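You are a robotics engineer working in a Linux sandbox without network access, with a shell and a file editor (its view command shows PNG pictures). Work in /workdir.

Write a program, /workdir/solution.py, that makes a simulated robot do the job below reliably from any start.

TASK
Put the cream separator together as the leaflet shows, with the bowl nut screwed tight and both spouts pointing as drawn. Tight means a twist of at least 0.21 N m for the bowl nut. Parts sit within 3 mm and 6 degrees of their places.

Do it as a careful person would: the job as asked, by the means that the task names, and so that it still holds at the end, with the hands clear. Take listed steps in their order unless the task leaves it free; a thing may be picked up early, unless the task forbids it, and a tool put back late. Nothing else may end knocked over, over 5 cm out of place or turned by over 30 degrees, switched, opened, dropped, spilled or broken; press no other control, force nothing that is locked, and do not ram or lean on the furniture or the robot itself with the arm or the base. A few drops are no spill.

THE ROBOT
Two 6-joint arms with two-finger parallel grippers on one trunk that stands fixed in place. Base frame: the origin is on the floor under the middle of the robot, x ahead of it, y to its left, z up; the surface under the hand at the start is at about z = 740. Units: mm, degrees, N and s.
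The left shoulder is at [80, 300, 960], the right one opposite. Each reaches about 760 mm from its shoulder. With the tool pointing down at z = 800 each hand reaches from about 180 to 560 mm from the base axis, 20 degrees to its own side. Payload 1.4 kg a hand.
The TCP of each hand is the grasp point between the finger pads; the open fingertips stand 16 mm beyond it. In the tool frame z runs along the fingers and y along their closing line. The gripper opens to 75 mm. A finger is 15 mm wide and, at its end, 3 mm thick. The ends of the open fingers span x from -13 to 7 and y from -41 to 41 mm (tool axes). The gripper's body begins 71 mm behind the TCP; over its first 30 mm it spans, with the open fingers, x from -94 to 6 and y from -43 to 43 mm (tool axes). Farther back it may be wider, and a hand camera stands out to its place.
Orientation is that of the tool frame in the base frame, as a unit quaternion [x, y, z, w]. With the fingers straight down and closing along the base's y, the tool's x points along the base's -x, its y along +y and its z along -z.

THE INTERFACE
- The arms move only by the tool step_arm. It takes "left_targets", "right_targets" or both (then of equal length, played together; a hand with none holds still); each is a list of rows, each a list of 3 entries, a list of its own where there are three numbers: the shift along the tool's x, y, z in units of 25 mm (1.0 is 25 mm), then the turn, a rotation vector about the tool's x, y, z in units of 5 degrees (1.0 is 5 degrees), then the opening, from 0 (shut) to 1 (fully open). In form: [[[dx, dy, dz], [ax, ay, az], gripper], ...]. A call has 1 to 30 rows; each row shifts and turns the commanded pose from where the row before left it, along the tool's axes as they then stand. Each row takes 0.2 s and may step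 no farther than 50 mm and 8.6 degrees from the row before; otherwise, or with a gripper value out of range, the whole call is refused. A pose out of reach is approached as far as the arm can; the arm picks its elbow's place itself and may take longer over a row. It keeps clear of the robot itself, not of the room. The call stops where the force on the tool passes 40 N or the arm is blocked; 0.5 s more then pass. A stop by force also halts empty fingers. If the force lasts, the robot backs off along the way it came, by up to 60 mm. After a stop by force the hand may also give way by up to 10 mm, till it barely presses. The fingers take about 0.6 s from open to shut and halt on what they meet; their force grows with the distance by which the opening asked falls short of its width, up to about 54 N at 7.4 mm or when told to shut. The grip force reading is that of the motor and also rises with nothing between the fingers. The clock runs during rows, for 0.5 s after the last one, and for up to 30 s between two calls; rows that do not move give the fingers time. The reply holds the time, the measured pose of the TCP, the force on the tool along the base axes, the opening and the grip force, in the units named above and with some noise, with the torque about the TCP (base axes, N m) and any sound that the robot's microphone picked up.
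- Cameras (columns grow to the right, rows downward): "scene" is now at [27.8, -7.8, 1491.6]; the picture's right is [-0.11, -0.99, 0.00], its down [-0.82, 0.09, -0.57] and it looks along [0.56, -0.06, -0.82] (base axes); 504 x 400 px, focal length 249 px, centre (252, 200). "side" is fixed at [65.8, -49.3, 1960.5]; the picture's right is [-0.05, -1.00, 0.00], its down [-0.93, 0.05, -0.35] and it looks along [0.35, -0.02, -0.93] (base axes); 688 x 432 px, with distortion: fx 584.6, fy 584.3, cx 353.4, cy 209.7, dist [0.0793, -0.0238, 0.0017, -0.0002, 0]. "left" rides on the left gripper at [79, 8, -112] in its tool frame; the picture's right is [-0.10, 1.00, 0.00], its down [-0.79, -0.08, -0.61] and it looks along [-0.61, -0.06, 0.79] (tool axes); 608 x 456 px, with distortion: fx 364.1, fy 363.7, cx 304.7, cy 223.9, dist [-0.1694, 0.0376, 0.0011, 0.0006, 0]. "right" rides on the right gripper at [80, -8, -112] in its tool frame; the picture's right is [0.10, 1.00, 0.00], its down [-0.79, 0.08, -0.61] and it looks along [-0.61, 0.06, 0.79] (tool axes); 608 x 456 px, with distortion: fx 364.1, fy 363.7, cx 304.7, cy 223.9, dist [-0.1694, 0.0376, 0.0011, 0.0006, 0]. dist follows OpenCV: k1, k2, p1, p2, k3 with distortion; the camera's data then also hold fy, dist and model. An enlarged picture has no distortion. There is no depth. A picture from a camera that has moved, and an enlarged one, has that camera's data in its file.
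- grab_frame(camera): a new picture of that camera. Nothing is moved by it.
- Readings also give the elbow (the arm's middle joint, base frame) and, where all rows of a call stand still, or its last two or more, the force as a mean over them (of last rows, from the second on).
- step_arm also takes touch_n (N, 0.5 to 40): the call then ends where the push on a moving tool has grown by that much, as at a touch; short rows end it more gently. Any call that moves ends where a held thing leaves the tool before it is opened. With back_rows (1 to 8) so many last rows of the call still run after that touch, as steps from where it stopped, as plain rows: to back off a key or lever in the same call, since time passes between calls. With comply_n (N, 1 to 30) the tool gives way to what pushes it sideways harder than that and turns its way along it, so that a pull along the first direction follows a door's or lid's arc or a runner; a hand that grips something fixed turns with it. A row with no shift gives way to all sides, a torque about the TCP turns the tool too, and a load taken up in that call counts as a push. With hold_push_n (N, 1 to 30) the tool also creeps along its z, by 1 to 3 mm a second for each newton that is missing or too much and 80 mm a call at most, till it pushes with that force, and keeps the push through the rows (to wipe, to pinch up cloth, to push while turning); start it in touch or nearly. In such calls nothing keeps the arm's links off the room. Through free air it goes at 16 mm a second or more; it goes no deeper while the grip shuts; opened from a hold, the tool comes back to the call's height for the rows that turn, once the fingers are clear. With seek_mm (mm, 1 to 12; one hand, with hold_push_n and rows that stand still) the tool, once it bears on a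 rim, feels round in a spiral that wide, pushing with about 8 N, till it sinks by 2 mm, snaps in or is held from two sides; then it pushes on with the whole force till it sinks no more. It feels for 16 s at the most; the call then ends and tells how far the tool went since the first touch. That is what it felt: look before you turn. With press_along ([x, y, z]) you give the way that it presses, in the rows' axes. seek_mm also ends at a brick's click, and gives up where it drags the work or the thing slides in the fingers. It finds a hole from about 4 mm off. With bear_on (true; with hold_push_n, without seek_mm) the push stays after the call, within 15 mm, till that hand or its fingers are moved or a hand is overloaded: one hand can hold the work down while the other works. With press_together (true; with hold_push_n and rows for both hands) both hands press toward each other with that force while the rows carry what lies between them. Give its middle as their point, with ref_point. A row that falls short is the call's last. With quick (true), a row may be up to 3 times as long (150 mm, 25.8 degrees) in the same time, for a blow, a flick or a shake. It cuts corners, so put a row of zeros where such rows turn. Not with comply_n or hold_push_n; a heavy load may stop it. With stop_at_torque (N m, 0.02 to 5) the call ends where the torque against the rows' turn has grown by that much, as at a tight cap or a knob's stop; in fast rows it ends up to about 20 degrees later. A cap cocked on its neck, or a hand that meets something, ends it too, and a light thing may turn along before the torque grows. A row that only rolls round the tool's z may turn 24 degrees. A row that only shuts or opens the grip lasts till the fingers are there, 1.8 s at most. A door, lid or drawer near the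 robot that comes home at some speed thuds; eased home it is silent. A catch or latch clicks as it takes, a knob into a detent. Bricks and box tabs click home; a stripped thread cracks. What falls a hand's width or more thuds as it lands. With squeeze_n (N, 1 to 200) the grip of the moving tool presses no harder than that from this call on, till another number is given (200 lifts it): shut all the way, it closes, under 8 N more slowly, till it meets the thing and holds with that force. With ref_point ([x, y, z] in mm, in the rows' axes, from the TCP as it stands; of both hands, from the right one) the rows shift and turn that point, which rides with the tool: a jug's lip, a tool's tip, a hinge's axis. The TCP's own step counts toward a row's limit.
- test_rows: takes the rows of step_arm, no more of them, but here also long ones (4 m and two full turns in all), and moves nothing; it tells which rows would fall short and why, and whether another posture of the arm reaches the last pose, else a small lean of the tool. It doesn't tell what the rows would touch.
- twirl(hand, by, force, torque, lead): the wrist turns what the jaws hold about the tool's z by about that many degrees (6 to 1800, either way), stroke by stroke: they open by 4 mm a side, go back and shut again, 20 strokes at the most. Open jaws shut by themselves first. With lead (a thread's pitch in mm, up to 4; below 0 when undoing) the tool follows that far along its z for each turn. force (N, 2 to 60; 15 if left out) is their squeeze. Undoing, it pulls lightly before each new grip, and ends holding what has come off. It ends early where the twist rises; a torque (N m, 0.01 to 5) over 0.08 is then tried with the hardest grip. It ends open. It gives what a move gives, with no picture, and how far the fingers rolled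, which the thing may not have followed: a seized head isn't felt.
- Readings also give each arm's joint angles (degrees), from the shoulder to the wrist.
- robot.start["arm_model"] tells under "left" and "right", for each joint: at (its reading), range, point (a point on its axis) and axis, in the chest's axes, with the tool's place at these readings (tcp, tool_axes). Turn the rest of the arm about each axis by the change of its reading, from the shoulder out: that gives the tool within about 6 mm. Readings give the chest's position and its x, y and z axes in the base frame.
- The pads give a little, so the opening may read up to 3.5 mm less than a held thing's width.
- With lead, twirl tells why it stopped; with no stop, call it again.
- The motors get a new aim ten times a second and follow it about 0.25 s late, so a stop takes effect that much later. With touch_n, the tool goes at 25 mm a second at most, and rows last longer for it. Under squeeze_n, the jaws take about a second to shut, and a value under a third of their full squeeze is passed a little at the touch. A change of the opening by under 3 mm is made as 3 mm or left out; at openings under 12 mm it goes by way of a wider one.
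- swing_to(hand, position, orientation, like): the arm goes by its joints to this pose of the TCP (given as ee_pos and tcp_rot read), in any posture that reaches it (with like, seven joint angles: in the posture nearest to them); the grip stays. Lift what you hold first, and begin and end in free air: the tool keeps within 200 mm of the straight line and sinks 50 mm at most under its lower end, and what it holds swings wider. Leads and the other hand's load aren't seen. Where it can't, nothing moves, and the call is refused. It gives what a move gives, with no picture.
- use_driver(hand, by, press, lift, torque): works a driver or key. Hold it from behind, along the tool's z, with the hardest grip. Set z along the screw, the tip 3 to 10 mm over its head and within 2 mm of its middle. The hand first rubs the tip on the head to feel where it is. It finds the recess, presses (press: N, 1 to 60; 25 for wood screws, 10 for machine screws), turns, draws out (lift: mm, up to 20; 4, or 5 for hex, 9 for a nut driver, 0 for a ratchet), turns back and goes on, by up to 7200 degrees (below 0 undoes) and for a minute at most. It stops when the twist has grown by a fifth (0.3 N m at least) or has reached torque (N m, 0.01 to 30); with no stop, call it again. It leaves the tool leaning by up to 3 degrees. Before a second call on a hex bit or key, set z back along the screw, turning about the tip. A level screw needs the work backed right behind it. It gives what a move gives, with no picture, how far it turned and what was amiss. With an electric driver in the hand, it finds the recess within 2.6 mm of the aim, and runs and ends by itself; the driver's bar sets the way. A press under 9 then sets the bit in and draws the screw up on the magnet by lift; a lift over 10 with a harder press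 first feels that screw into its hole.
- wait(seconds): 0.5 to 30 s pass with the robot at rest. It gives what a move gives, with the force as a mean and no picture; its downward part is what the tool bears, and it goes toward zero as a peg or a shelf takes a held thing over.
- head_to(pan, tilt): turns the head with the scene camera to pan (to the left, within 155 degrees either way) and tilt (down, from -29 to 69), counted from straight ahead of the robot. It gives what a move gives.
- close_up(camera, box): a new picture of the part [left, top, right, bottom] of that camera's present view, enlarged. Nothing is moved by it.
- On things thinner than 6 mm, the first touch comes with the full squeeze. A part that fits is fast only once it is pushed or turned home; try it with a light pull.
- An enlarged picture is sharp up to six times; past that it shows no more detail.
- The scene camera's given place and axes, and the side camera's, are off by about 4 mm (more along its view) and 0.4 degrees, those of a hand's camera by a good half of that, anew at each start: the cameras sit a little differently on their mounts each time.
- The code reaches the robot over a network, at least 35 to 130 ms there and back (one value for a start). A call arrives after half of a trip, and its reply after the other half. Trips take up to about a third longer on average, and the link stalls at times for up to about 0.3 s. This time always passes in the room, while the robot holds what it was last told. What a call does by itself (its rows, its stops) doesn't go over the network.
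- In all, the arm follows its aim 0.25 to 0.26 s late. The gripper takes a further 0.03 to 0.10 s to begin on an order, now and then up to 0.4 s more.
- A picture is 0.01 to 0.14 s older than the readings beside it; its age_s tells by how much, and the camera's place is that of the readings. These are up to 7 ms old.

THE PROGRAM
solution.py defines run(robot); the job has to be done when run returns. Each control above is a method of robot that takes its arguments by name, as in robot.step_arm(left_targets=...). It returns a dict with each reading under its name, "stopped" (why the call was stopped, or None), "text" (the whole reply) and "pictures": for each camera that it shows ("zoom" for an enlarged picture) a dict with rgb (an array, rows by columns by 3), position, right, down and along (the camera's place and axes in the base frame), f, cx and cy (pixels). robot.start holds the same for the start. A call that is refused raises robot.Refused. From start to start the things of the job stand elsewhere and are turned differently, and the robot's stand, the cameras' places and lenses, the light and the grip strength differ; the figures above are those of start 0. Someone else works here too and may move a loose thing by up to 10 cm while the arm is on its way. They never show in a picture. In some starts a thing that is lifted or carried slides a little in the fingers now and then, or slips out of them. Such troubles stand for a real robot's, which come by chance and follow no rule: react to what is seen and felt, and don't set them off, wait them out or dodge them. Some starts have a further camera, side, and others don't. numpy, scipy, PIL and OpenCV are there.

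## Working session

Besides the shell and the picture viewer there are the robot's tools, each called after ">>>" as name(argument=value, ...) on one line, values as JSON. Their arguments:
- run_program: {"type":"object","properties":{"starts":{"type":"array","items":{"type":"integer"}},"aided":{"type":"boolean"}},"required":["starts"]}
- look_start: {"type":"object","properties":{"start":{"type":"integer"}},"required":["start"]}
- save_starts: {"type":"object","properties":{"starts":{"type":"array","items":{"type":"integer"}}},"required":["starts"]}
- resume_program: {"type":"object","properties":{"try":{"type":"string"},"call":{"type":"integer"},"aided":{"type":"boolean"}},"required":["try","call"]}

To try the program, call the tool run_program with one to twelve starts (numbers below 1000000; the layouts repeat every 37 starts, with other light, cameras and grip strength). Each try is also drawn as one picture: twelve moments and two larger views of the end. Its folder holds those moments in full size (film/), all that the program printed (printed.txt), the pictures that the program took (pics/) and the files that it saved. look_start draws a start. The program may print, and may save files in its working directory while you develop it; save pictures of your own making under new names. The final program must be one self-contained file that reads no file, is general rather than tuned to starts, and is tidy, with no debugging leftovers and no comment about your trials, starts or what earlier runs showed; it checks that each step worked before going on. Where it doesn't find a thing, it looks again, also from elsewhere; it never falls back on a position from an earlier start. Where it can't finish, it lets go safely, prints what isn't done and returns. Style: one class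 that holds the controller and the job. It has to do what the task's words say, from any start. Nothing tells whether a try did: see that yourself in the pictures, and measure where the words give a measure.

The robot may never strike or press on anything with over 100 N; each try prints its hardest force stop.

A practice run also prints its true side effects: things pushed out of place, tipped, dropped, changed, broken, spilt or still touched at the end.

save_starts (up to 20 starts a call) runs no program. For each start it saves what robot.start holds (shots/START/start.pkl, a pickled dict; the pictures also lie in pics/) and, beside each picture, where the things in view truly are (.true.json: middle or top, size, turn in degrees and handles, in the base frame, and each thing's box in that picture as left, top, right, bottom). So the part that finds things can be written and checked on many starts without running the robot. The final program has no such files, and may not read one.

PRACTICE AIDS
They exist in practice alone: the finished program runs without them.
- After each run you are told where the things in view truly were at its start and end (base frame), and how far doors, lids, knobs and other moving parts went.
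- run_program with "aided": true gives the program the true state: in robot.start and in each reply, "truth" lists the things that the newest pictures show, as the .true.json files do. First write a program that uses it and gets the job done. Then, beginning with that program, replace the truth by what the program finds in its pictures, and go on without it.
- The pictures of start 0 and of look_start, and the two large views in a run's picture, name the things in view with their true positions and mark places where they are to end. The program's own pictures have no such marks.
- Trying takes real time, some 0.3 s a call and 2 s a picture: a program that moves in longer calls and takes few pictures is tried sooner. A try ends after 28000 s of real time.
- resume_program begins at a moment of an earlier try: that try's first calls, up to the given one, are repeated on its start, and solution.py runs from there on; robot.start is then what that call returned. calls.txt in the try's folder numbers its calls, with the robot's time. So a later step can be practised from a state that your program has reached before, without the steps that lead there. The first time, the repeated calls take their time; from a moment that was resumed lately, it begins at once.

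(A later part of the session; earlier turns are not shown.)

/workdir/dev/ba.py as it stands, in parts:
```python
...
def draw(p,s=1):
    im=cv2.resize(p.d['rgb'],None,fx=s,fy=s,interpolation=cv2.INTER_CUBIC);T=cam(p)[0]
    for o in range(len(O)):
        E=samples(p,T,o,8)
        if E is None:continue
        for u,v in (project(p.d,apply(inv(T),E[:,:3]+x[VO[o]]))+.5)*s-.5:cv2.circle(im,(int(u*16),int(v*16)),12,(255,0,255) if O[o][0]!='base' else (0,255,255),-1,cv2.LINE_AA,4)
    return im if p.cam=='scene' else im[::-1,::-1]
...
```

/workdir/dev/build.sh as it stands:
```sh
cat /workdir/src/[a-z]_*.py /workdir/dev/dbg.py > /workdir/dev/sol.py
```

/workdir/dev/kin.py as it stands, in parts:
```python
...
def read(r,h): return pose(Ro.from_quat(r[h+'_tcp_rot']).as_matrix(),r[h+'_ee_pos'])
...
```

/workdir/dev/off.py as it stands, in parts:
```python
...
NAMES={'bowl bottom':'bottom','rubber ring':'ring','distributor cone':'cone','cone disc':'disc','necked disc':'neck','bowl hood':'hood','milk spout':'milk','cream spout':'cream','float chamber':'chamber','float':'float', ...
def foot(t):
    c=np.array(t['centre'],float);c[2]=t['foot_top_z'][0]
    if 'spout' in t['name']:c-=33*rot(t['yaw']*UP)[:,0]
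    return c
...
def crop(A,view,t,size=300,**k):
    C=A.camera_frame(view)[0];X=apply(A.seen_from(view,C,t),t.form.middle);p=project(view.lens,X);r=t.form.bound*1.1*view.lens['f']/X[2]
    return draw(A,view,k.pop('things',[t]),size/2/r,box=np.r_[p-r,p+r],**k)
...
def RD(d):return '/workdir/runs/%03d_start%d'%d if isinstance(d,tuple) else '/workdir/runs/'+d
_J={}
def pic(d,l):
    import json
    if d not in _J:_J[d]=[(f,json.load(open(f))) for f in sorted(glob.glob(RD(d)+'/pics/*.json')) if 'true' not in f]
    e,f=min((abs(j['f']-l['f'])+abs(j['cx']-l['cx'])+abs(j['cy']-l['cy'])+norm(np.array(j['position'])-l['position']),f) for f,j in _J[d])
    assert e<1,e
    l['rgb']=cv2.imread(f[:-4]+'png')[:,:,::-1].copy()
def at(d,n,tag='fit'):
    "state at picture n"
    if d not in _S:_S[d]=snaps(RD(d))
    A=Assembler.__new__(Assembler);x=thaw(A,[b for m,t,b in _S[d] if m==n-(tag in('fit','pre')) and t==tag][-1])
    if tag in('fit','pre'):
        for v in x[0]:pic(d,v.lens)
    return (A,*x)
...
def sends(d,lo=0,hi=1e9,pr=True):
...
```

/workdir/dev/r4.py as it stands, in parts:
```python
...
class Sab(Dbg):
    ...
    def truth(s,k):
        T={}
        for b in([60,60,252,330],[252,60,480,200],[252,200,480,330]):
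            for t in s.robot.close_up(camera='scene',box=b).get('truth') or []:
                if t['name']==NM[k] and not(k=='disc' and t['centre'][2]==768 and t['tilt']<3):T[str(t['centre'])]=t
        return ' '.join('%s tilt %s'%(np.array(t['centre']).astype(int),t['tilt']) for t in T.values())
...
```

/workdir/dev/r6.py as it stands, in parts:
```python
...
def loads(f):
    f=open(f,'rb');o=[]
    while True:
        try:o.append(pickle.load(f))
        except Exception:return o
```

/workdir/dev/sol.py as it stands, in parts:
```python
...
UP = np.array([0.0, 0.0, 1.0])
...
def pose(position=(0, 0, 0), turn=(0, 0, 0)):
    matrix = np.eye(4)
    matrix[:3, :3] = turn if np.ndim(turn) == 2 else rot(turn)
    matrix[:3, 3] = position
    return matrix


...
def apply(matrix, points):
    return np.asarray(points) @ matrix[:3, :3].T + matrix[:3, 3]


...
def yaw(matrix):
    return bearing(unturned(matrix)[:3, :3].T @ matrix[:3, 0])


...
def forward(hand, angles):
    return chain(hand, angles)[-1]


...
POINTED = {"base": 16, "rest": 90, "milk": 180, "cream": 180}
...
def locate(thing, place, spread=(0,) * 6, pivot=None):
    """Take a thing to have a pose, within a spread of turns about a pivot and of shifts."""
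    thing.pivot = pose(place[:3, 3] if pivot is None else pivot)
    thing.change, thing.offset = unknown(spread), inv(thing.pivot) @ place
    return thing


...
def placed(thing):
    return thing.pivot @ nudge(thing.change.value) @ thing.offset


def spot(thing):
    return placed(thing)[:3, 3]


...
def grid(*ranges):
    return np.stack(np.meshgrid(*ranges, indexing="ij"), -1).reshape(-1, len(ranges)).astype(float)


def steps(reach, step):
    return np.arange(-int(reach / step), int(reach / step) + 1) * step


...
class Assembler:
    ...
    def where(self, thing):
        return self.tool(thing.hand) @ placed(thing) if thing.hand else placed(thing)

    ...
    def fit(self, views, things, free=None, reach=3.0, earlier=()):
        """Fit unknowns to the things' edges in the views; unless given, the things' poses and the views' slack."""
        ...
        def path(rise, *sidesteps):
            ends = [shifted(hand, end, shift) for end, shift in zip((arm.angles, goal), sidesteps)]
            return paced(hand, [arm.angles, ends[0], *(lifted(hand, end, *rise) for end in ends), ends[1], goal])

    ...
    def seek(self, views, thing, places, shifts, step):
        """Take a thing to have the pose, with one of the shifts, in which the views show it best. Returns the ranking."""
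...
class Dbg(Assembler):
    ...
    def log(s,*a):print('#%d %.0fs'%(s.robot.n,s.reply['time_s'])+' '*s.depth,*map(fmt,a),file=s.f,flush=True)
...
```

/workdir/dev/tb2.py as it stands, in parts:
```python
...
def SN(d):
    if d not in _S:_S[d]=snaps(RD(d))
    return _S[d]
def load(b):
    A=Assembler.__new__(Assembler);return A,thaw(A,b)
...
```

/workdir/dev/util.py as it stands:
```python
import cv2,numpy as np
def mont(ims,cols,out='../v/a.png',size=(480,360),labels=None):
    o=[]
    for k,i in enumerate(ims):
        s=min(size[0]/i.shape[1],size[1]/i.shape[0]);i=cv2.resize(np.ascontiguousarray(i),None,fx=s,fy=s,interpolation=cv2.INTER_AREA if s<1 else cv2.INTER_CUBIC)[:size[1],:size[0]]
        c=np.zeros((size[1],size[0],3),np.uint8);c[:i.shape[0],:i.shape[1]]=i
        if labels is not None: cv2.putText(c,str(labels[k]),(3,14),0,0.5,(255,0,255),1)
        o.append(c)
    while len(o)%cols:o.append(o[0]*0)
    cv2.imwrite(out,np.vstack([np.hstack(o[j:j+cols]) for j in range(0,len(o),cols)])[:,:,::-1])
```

View /workdir/v/a.png

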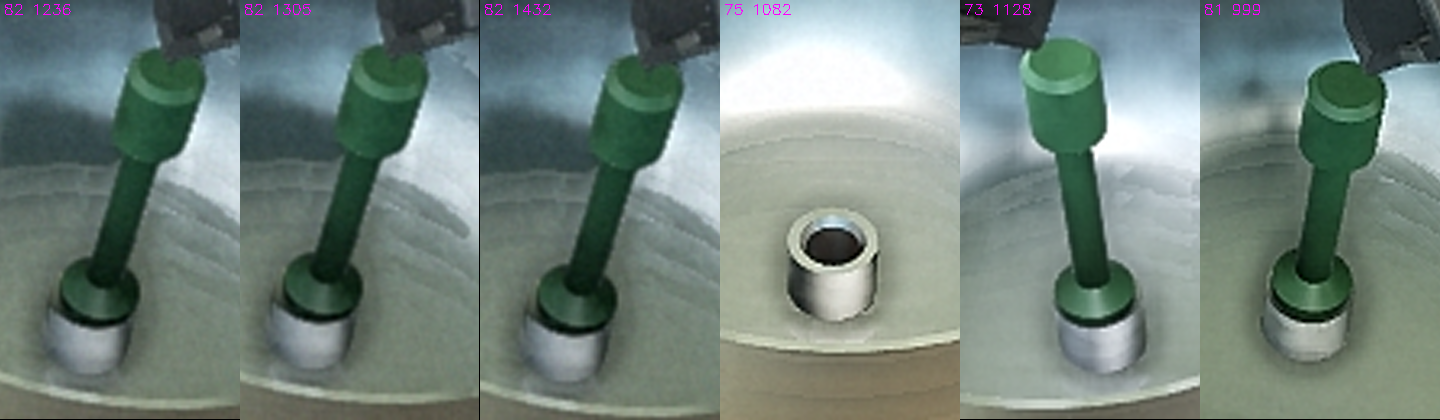

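```bash
cd /workdir/dev; python - <<'E'
import re
s=open('off.py').read()
s=s.replace('''    e,f=min((abs''','''    if l.get('n'):
        calls=[int(x.split()[0]) for x in open(RD(d)+'/calls.txt') if x.split()[-1] in('close_up','grab_frame')]
        F=sorted(_J[d],key=lambda x:int(os.path.basename(x[0]).split('_')[0]));k=calls.index(l['n']-1)-len(calls) if l['n']-1 in calls else -1e9
        if -k<=len(F) and abs(F[k][1]['cx']-l['cx'])+norm(np.array(F[k][1]['position'])-l['position'])<1:l['rgb']=cv2.imread(F[k][0][:-4]+'png')[:,:,::-1].copy();return
        print('pic?',d,l['n'])
    e,f=min((abs''')
open('off.py','w').write(s)
from off import *
ims=[];lab=[]
for s,n in ((82,1236),(82,1305),(82,1432),(77,1026),(74,994),(75,1082)):
    A,V,t=at((37,s),n);ims+=[crop(A,V[2],t,420,things=[])[:,90:330]];lab.append('%d %d'%(s,n))
mont(ims,6,size=(240,420),labels=lab)
E
```

```text
(no output)
```

View /workdir/v/a.png

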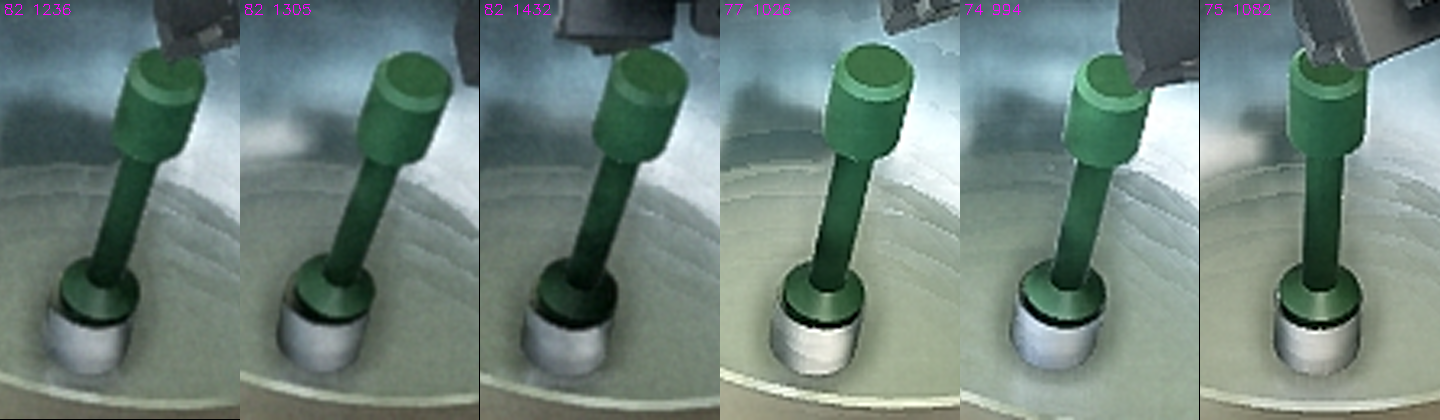

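```bash
cd /workdir/dev; cat > pl.py <<'E'
from tb2 import *
import sys
g=lambda v:','.join('%.1f'%x for x in v)
for s in eval(sys.argv[2]):
    d=(int(sys.argv[1]),s);L=[l.split() for l in open(RD(d)+'/log.txt') if l[0]=='#'];T={m:tr for m,tr,h in loads(RD(d)+'/truth.pkl')}
    c=[int(l[0][1:]) for l in L if l[2]=='centre'][0];e=[int(l[0][1:]) for l in L if l[2:4]==['accept','plug']][0]
    print(s,*[l[4:8] for l in L if l[2:4]==['put_on','plug']][0],[' '.join(l[9:]) for l in L if l[2:4]==['see','plug'] and int(l[0][1:])<c][-1])
    R=[]
    for n,tg,b in SN(d):
        if tg=='fit' and c<=n<=e:
            A,(V,t)=load(b)
            for v in V:pic(d,v.lens)
            w=A.where(t);t.hand=None;locate(t,w,(4,4,0,2,2,2));A.fit(V,[t],[t.change],4);A.fit(V,[t],[t.change],2);p=placed(t);b=spot(A.base);ta=A.stack[18]
            tr={x['name']:np.array(x['centre'][:2]) for x in T[n]}
            R.append('  %d bel %s lean %s | mid %s | foot-ta %s | ta %s | ch %s true %s fl %s'%(n,g(np.degrees(w[:2,2])),g(np.degrees(p[:2,2])),g((apply(p,45*UP)-b)[:2]),g(spot(t)-spot(ta)),g(spot(ta)-b),g((spot(A.stack[16])-b)[:2]),(tr['float chamber']-tr['bowl bottom']).astype(int),(tr['float']-tr['bowl bottom']).astype(int)))
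    print('\n'.join(R if len(sys.argv)>3 else R[:1]+R[1:][-2:]))
E
python pl.py 37 "71,72,73,74,75,76,77,79,81,82"
```

```text
71 l t50 s0 h-60 0.8 -1.1 261.5] lean [-1.6 0.9] d [ 0.2 -0.2 0.4] 1
  1021 bel 0.1,0.5 lean -0.8,-0.1 | mid -2.7,0.7 | foot-ta -0.0,0.1,9.9 | ta -2.0,0.6,220.7 | ch -0.8,-0.1 true [0 0] fl [2 1]
  1038 bel -0.8,1.2 lean -1.3,1.0 | mid -1.0,-1.1 | foot-ta -0.2,-0.4,10.0 | ta 0.2,-1.5,220.7 | ch -0.4,-1.3 true [ 1 -2] fl [2 0]
  1045 bel -1.0,0.7 lean -0.8,0.6 | mid -1.6,-1.0 | foot-ta -0.7,0.1,9.9 | ta -0.3,-1.5,220.7 | ch -0.2,-1.5 true [ 1 -2] fl [2 0]
72 l t50 s0 h-70 0.1 -0.8 260.3] lean [0.1 0.1] d [-0.9 -0.2 0.2] 0
  1053 bel 0.5,-0.1 lean 0.7,0.4 | mid -1.7,2.3 | foot-ta -2.3,2.7,10.0 | ta 0.0,-0.7,220.1 | ch -0.5,0.9 true [1 2] fl [1 2]
  1067 bel 0.1,0.3 lean 0.8,0.4 | mid -1.0,0.9 | foot-ta -1.3,0.0,11.0 | ta -0.3,0.6,221.0 | ch -0.3,0.7 true [1 1] fl [1 1]
  1074 bel 0.0,0.2 lean 0.0,0.1 | mid -1.4,1.4 | foot-ta -0.1,1.2,9.6 | ta -1.3,0.1,220.4 | ch -0.3,0.6 true [1 1] fl [1 1]
73 l t45 s0 h-60 -1. 1.4 259.6] lean [-0.4 0.1] d [0.2 0. 0.1] 0
  1086 bel 0.3,0.2 lean -0.1,0.2 | mid -3.8,2.2 | foot-ta -2.1,0.0,10.1 | ta -1.7,2.1,220.0 | ch -1.4,1.2 true [-2  2] fl [-2  1]
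  1120 bel 0.8,0.1 lean 1.3,-0.6 | mid 0.1,1.2 | foot-ta -1.5,1.3,10.2 | ta 0.6,0.3,221.0 | ch 1.1,-0.0 true [2 1] fl [1 0]
  1127 bel 0.9,-0.0 lean 0.7,-0.0 | mid -1.7,2.1 | foot-ta -1.5,0.7,9.8 | ta -0.8,1.3,220.3 | ch 0.1,-0.1 true [1 2] fl [0 1]
74 r t40 s0 h-20 -1.4 1.6 260.3] lean [ 0.6 -0.2] d [-1. -0.1 0.7] 1
  968 bel -0.2,-0.0 lean -0.0,-0.8 | mid -4.1,1.2 | foot-ta -2.3,0.9,11.6 | ta -1.7,1.0,220.0 | ch -1.0,0.9 true [-1  1] fl [0 2]
  986 bel -0.6,-0.2 lean 0.1,-0.8 | mid -2.0,-0.9 | foot-ta -2.2,0.9,11.7 | ta 0.2,-1.1,220.1 | ch 0.2,-0.2 true [0 0] fl [1 1]
  993 bel 0.1,-0.1 lean 0.3,0.1 | mid -0.8,-1.2 | foot-ta -1.7,-0.0,11.8 | ta 0.7,-1.3,219.8 | ch 0.2,-0.1 true [0 0] fl [1 1]
75 r t45 s0 h20 1.1 2.8 259.4] lean [0. 0.] d [-0.3 0.4 -0.1] 0
  1036 bel 0.4,0.1 lean 0.9,-0.2 | mid -2.1,-1.9 | foot-ta -4.4,-2.0,10.3 | ta 1.6,0.3,220.1 | ch -1.2,-1.2 true [-1 -1] fl [-1 -2]
  1074 bel 0.3,-0.0 lean -0.0,-0.3 | mid -3.9,-1.6 | foot-ta -3.9,-1.9,9.9 | ta 0.0,0.5,221.5 | ch -1.6,-0.6 true [-1 -1] fl [-2 -1]
  1081 bel 0.2,-0.2 lean 0.1,-0.2 | mid -4.2,-1.9 | foot-ta -3.5,-1.1,10.1 | ta -0.8,-0.6,220.3 | ch -1.8,-0.7 true [-1 -1] fl [-2 -1]
76 l t45 s0 h-60 -0.4 -0.5 260. ] lean [ 0.3 -0.1] d [-0.2 -0.5 -0.1] 0
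  1102 bel -0.3,0.1 lean -0.4,0.6 | mid -0.6,-0.7 | foot-ta -0.4,-0.4,10.9 | ta 0.1,-0.7,220.3 | ch 0.3,-1.3 true [ 2 -1] fl [ 2 -1]
  1109 bel -0.6,0.3 lean -0.5,1.0 | mid -1.5,1.5 | foot-ta -1.1,0.7,10.8 | ta 0.0,0.0,220.3 | ch 0.2,-1.0 true [1 0] fl [1 0]
  1116 bel -1.6,1.1 lean -1.9,1.2 | mid -1.5,1.9 | foot-ta -0.1,0.6,11.5 | ta 0.0,0.4,219.3 | ch -0.0,-0.2 true [1 0] fl [1 1]
77 r t40 s0 h-40 3.4 -2. 260.8] lean [-0.1 -0.1] d [-0.1 -0. -0.1] 0
  977 bel 0.0,0.2 lean 0.2,0.1 | mid 1.0,-1.6 | foot-ta -0.8,0.1,9.7 | ta 1.6,-1.9,220.3 | ch 1.7,-0.9 true [ 2 -1] fl [ 3 -1]
  1018 bel -0.9,-0.5 lean -0.1,-0.3 | mid -1.4,-0.9 | foot-ta -0.8,-0.4,8.3 | ta -0.5,-0.3,221.2 | ch -1.9,0.2 true [-2  0] fl [-1  0]
  1025 bel -1.0,-0.3 lean -0.9,-0.3 | mid -3.2,0.2 | foot-ta -0.8,0.2,10.1 | ta -1.7,0.2,220.4 | ch -2.0,0.2 true [-2  0] fl [-1  0]
79 r t45 s0 h50 -1.1 1.4 259.4] lean [ 0.1 -0.3] d [-0.2 0.3 0.2] 0
  1032 bel 0.4,0.7 lean 0.2,-0.1 | mid -2.7,-1.5 | foot-ta -0.7,-1.0,9.0 | ta -2.2,-0.4,220.7 | ch -2.6,-0.8 true [-2 -1] fl [-2  0]
  1046 bel 0.2,0.0 lean -0.6,-1.4 | mid 0.1,-1.4 | foot-ta -0.0,0.7,9.6 | ta 0.6,-1.0,220.5 | ch 0.5,-0.6 true [1 0] fl [2 1]
  1053 bel 0.3,-0.7 lean 0.1,-0.8 | mid 1.3,-1.2 | foot-ta -1.0,-1.1,9.8 | ta 2.3,0.6,220.7 | ch 1.8,-0.5 true [2 0] fl [3 1]
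81 r t35 s0 h30 -2.2 1.5 260.5] lean [-0.2 -0.1] d [ 0.3 -0.1 0.1] 0
  982 bel -0.0,-0.4 lean 0.1,-0.3 | mid -1.7,2.3 | foot-ta 0.3,0.6,9.7 | ta -2.0,2.0,220.3 | ch -1.3,2.1 true [-1  2] fl [-1  2]
  991 bel 0.3,-0.8 lean 0.8,-0.3 | mid -0.3,-0.6 | foot-ta -0.3,0.1,9.8 | ta -0.7,-0.4,220.1 | ch 0.3,0.4 true [0 1] fl [0 1]
  998 bel 0.0,-0.8 lean -0.0,-0.8 | mid -0.1,-1.0 | foot-ta 0.3,0.4,10.0 | ta -0.5,-0.7,220.0 | ch -0.1,0.7 true [0 1] fl [0 1]
82 r t40 s0 h-30 0.8 -0.8 261. ] lean [0. 0.2] d [-0.3 -0.4 -0. ] 0
  1185 bel 0.4,0.1 lean 0.9,-0.3 | mid -0.6,-2.4 | foot-ta -0.6,-0.3,9.9 | ta -0.8,-1.9,220.8 | ch 1.0,-0.5 true [2 0] fl [2 0]
  1228 bel -1.5,-2.3 lean -0.7,-2.6 | mid -0.5,-1.3 | foot-ta -0.4,0.3,10.1 | ta 0.5,0.4,221.5 | ch 0.9,0.5 true [2 1] fl [2 1]
  1235 bel -1.8,-2.8 lean -1.6,-2.8 | mid -1.3,-1.3 | foot-ta -0.4,-0.0,11.3 | ta 0.3,0.9,220.6 | ch 0.8,0.7 true [2 1] fl [2 1]
```

```bash
cd /workdir/dev; python - <<'E'
from tb2 import *
g=lambda v:','.join('%.1f'%x for x in v)
for s,n in ((72,1067),(73,1120),(75,1074),(77,1018),(79,1046),(81,991)):
    o=[x for x in sends((37,s),pr=False) if n<x[0]<=n+2]
    print(s,*['%s %s o%.0f'%(x[1],g(apply(forward(x[2],x[7]),(1,0,8))-apply(forward(x[2],x[4]),(1,0,8))),x[10]) for x in o])
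A,V,t=at((37,75),1075)
mont([draw(A,v,A.stack[:1]+A.stack[-5:]+[t],2)[:,a:a+760][::k,::k] for v,a,k in ((V[0],230,-1),(V[2],120,1))],2,size=(700,840))
E
```

```text
72 centre -0.9,0.8,-1.3 o17 work_fingers -0.1,-0.0,0.1 o38
73 centre -0.9,0.8,-1.1 o17 work_fingers -0.0,0.0,-0.1 o38
75 centre -1.0,-0.1,-1.5 o17 work_fingers 0.6,-0.4,-0.6 o38
77 centre -0.5,0.0,-0.6 o17 work_fingers 0.5,-0.0,0.3 o38
79 centre 1.3,0.1,-0.9 o17 work_fingers 0.1,0.1,-0.5 o38
81 centre -0.2,-0.4,-0.4 o17 work_fingers 0.1,-0.1,-0.0 o38
```

View /workdir/v/a.png

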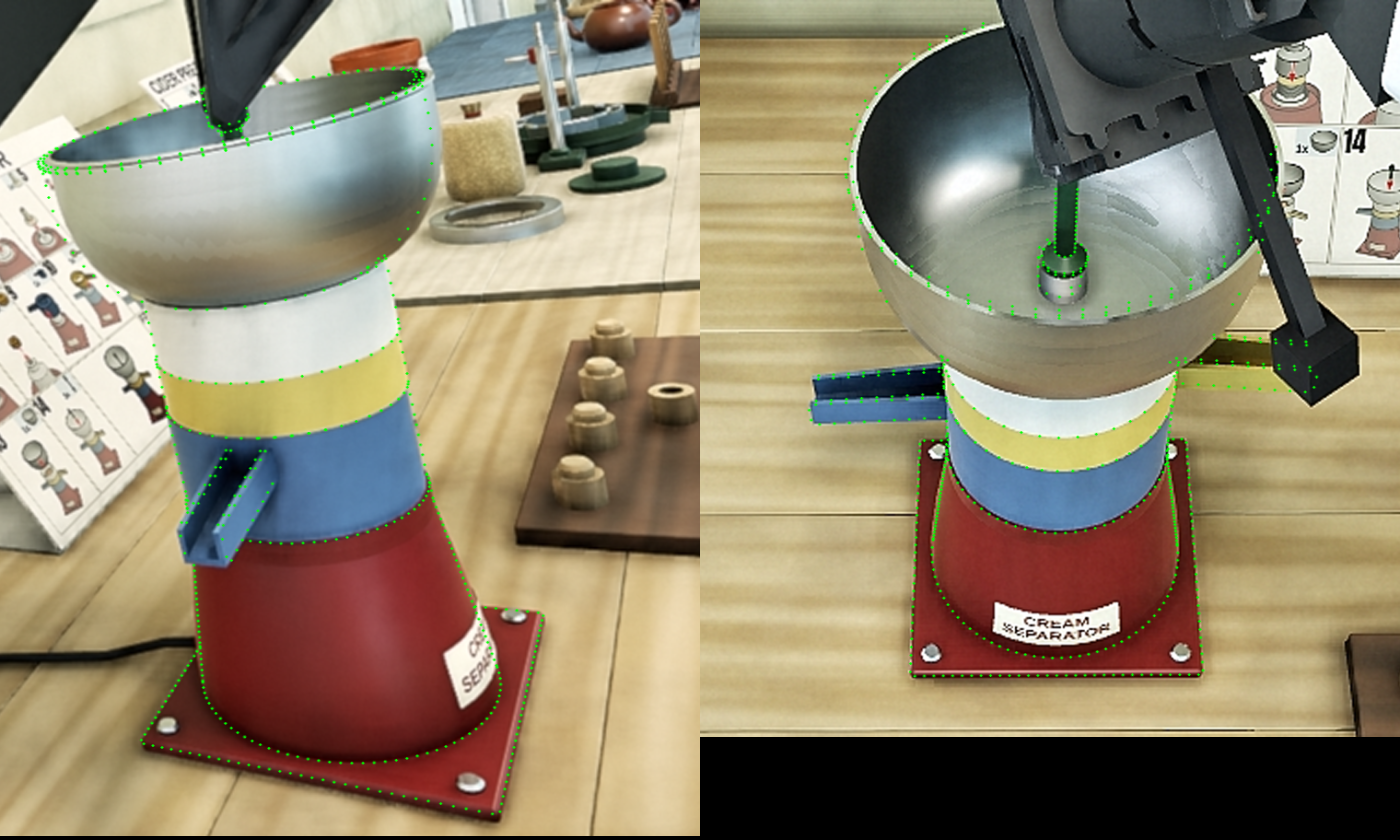

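```bash
cd /workdir/dev; cat > cv.py <<'E'
from tb2 import *
import sys
g=lambda v:','.join('%.2f'%x for x in v)
D=[]
for d in [(37,s) for s in (71,72,73,74,75,76,77,79,81,82)]+[(34,s) for s in (37,39,42,43,44,45,46,47,48,49)]:
    L=[l.split() for l in open(RD(d)+'/log.txt') if l[0]=='#'];T={m:tr for m,tr,h in loads(RD(d)+'/truth.pkl')}
    c=[int(l[0][1:]) for l in L if l[2]=='centre'][0];X=[]
    for n,tg,b in SN(d):
        if tg=='fit' and c<=n:
            A,(V,t)=load(b)
            if not t.hand:continue
            for v in V:pic(d,v.lens)
            tr={NAMES[x['name']]:foot(x) for x in T[n]};X.append((d,n,b,[v.lens['rgb'] for v in V],{k:(tr[k]-tr['bottom'])[:2] for k in tr}))
    D+=X[:1]+X[1:][-2:]
def test(name,f):
    E=[];t0=time.time()
    for d,n,b,I,tr in D:
        A,(V,t)=load(b)
        for v,i in zip(V,I):v.lens['rgb']=i
        W=[v for v in V if v.camera!=t.hand];lm=[p for p in A.stack if p.kind not in('ring','disc')]
        f(A,V,W,lm,t)
        w=A.where(t);t.hand=None;locate(t,w,(2,2,0,2,2,2));A.fit(W,[t],[t.change],4);A.fit(W,[t],[t.change],2)
        E.append([(spot(A.stack[i])-spot(A.base))[:2]-tr[A.stack[i].kind] for i in(14,15,16)]+[(spot(t)-spot(A.stack[18]))[:2],tr['chamber']])
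    E=np.array(E);print(name,'%.1fs'%((time.time()-t0)/len(D)),*['| %s m %s s %s mx %.1f'%(k,g(E[:,i].mean(0)),g(E[:,i].std(0)),norm(E[:,i],axis=1).max()) for i,k in ((1,'cr'),(2,'ch'),(3,'pl-ta'))],'gain',g([1+np.polyfit(E[:,4,j],E[:,2,j],1)[0] for j in(0,1)]),flush=True);return E
E
cat > t1.py <<'E'
from cv import *
print(len(D))
test('asis',lambda A,V,W,lm,t:0)
test('two',lambda A,V,W,lm,t:A.fit(W,lm,reach=2))
test('two5',lambda A,V,W,lm,t:A.fit(W,lm,reach=5))
def f(A,V,W,lm,t):
    for p in lm[-5:]:
        if p.kind!='float':
            locate(p,placed(p),(1,1,0,2,2,1) if p.kind=='tank' else (0,0,3*(p.kind in POINTED),2,2,0));A.seek(W,p,[placed(p)],grid(steps(5,1),steps(5,1),[0]),1)
    A.fit(W,lm,reach=2)
test('seek',f)
E
python t1.py
```

```text
50
asis 0.1s | cr m -0.34,0.24 s 0.56,0.50 mx 1.7 | ch m -0.50,-0.21 s 0.55,0.56 mx 1.8 | pl-ta m -1.23,0.05 s 1.34,1.10 mx 4.9 gain 0.70,0.70
two 0.4s | cr m -0.37,0.23 s 0.56,0.51 mx 1.9 | ch m -0.56,-0.23 s 0.54,0.54 mx 1.9 | pl-ta m -1.40,0.09 s 1.17,1.22 mx 4.6 gain 0.71,0.71
two5 0.4s | cr m -0.43,0.24 s 0.53,0.51 mx 1.9 | ch m -0.58,-0.22 s 0.51,0.53 mx 1.9 | pl-ta m -1.10,0.01 s 0.70,0.81 mx 3.1 gain 0.74,0.72
seek 0.6s | cr m -0.51,0.23 s 0.55,0.51 mx 1.7 | ch m -0.68,-0.29 s 0.50,0.58 mx 2.0 | pl-ta m -0.99,0.21 s 0.66,0.44 mx 2.0 gain 0.86,0.88
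```

```bash
cd /workdir/dev; cat > t1.py <<'E'
from cv import *
def mk(z=0,only=None,ta=(1,1,0,2,2,1),sp=2,extra=None):
  def f(A,V,W,lm,t):
    for p in lm[-5:]:
        if p.kind!='float':
            locate(p,pose(spot(p),yaw(placed(p))*UP),ta if p.kind=='tank' else (0,0,3*(p.kind in POINTED),sp,sp,z));A.seek(W,p,[placed(p)],grid(steps(5,1),steps(5,1),[0]),1)
    if only is not None:W[:]=[W[only]]
    if extra:extra(A,W)
    A.fit(W,lm,reach=2);Z.append([spot(p)[2]-740 for p in lm[-5:]]+list(np.degrees(placed(lm[-1])[:2,2]))+list((spot(lm[-1])-spot(lm[-3]))[:2]))
  return f
def loose(A,W):
    for v in W:v.slack.spread=np.array([.3,.3,.3,3,3,6.]) if v.camera=='scene' else v.slack.spread*3
for n,f in (('base',mk()),('z',mk(z=1)),('hand',mk(only=0)),('scene',mk(only=1)),('loose',mk(extra=loose))):
    Z=[];E=test(n,f);print('   ',np.mean(Z,0),np.std(Z,0))
E
python t1.py
```

```text
base 0.6s | cr m -0.50,0.24 s 0.56,0.51 mx 1.7 | ch m -0.66,-0.27 s 0.51,0.56 mx 2.0 | pl-ta m -1.15,0.02 s 0.55,0.59 mx 2.1 gain 0.86,0.87
    [105.   157.   184.   193.8  220.35  -0.04  -0.03  -0.     0.02] [0.   0.   0.   0.   0.54 0.17 0.24 0.54 0.82]
z 0.6s | cr m -0.47,0.15 s 0.55,0.55 mx 1.7 | ch m -0.58,-0.30 s 0.49,0.46 mx 1.6 | pl-ta m -1.11,-0.00 s 0.56,0.59 mx 2.0 gain 0.81,0.87
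    [104.81 156.77 183.72 193.8  220.24  -0.04  -0.03  -0.03   0.07] [0.17 0.17 0.21 0.   0.56 0.17 0.25 0.51 0.73]
hand 0.4s | cr m -0.44,0.47 s 0.58,0.65 mx 2.5 | ch m -0.56,-0.31 s 0.62,0.97 mx 2.3 | pl-ta m -1.13,0.01 s 0.64,1.10 mx 2.8 gain 0.78,0.73
    [105.   157.   184.   193.8  220.29   0.01   0.08   0.08   0.21] [0.   0.   0.   0.   0.54 0.18 0.25 0.63 1.23]
scene 0.3s | cr m -0.55,0.21 s 0.62,0.57 mx 1.5 | ch m -0.74,-0.21 s 0.53,0.46 mx 1.7 | pl-ta m -0.69,-0.10 s 0.60,0.45 mx 2.0 gain 0.89,0.81
    [105.   157.   184.   193.8  220.47  -0.09  -0.12  -0.04   0.07] [0.   0.   0.   0.   0.52 0.22 0.16 0.62 0.81]
loose 0.6s | cr m -0.48,0.33 s 0.50,0.49 mx 1.6 | ch m -0.62,-0.20 s 0.42,0.53 mx 1.7 | pl-ta m -1.03,0.02 s 0.55,0.69 mx 2.2 gain 0.86,0.84
    [105.   157.   184.   193.8  220.52  -0.07  -0.02   0.09   0.05] [0.   0.   0.   0.   0.5  0.15 0.28 0.56 0.77]
```

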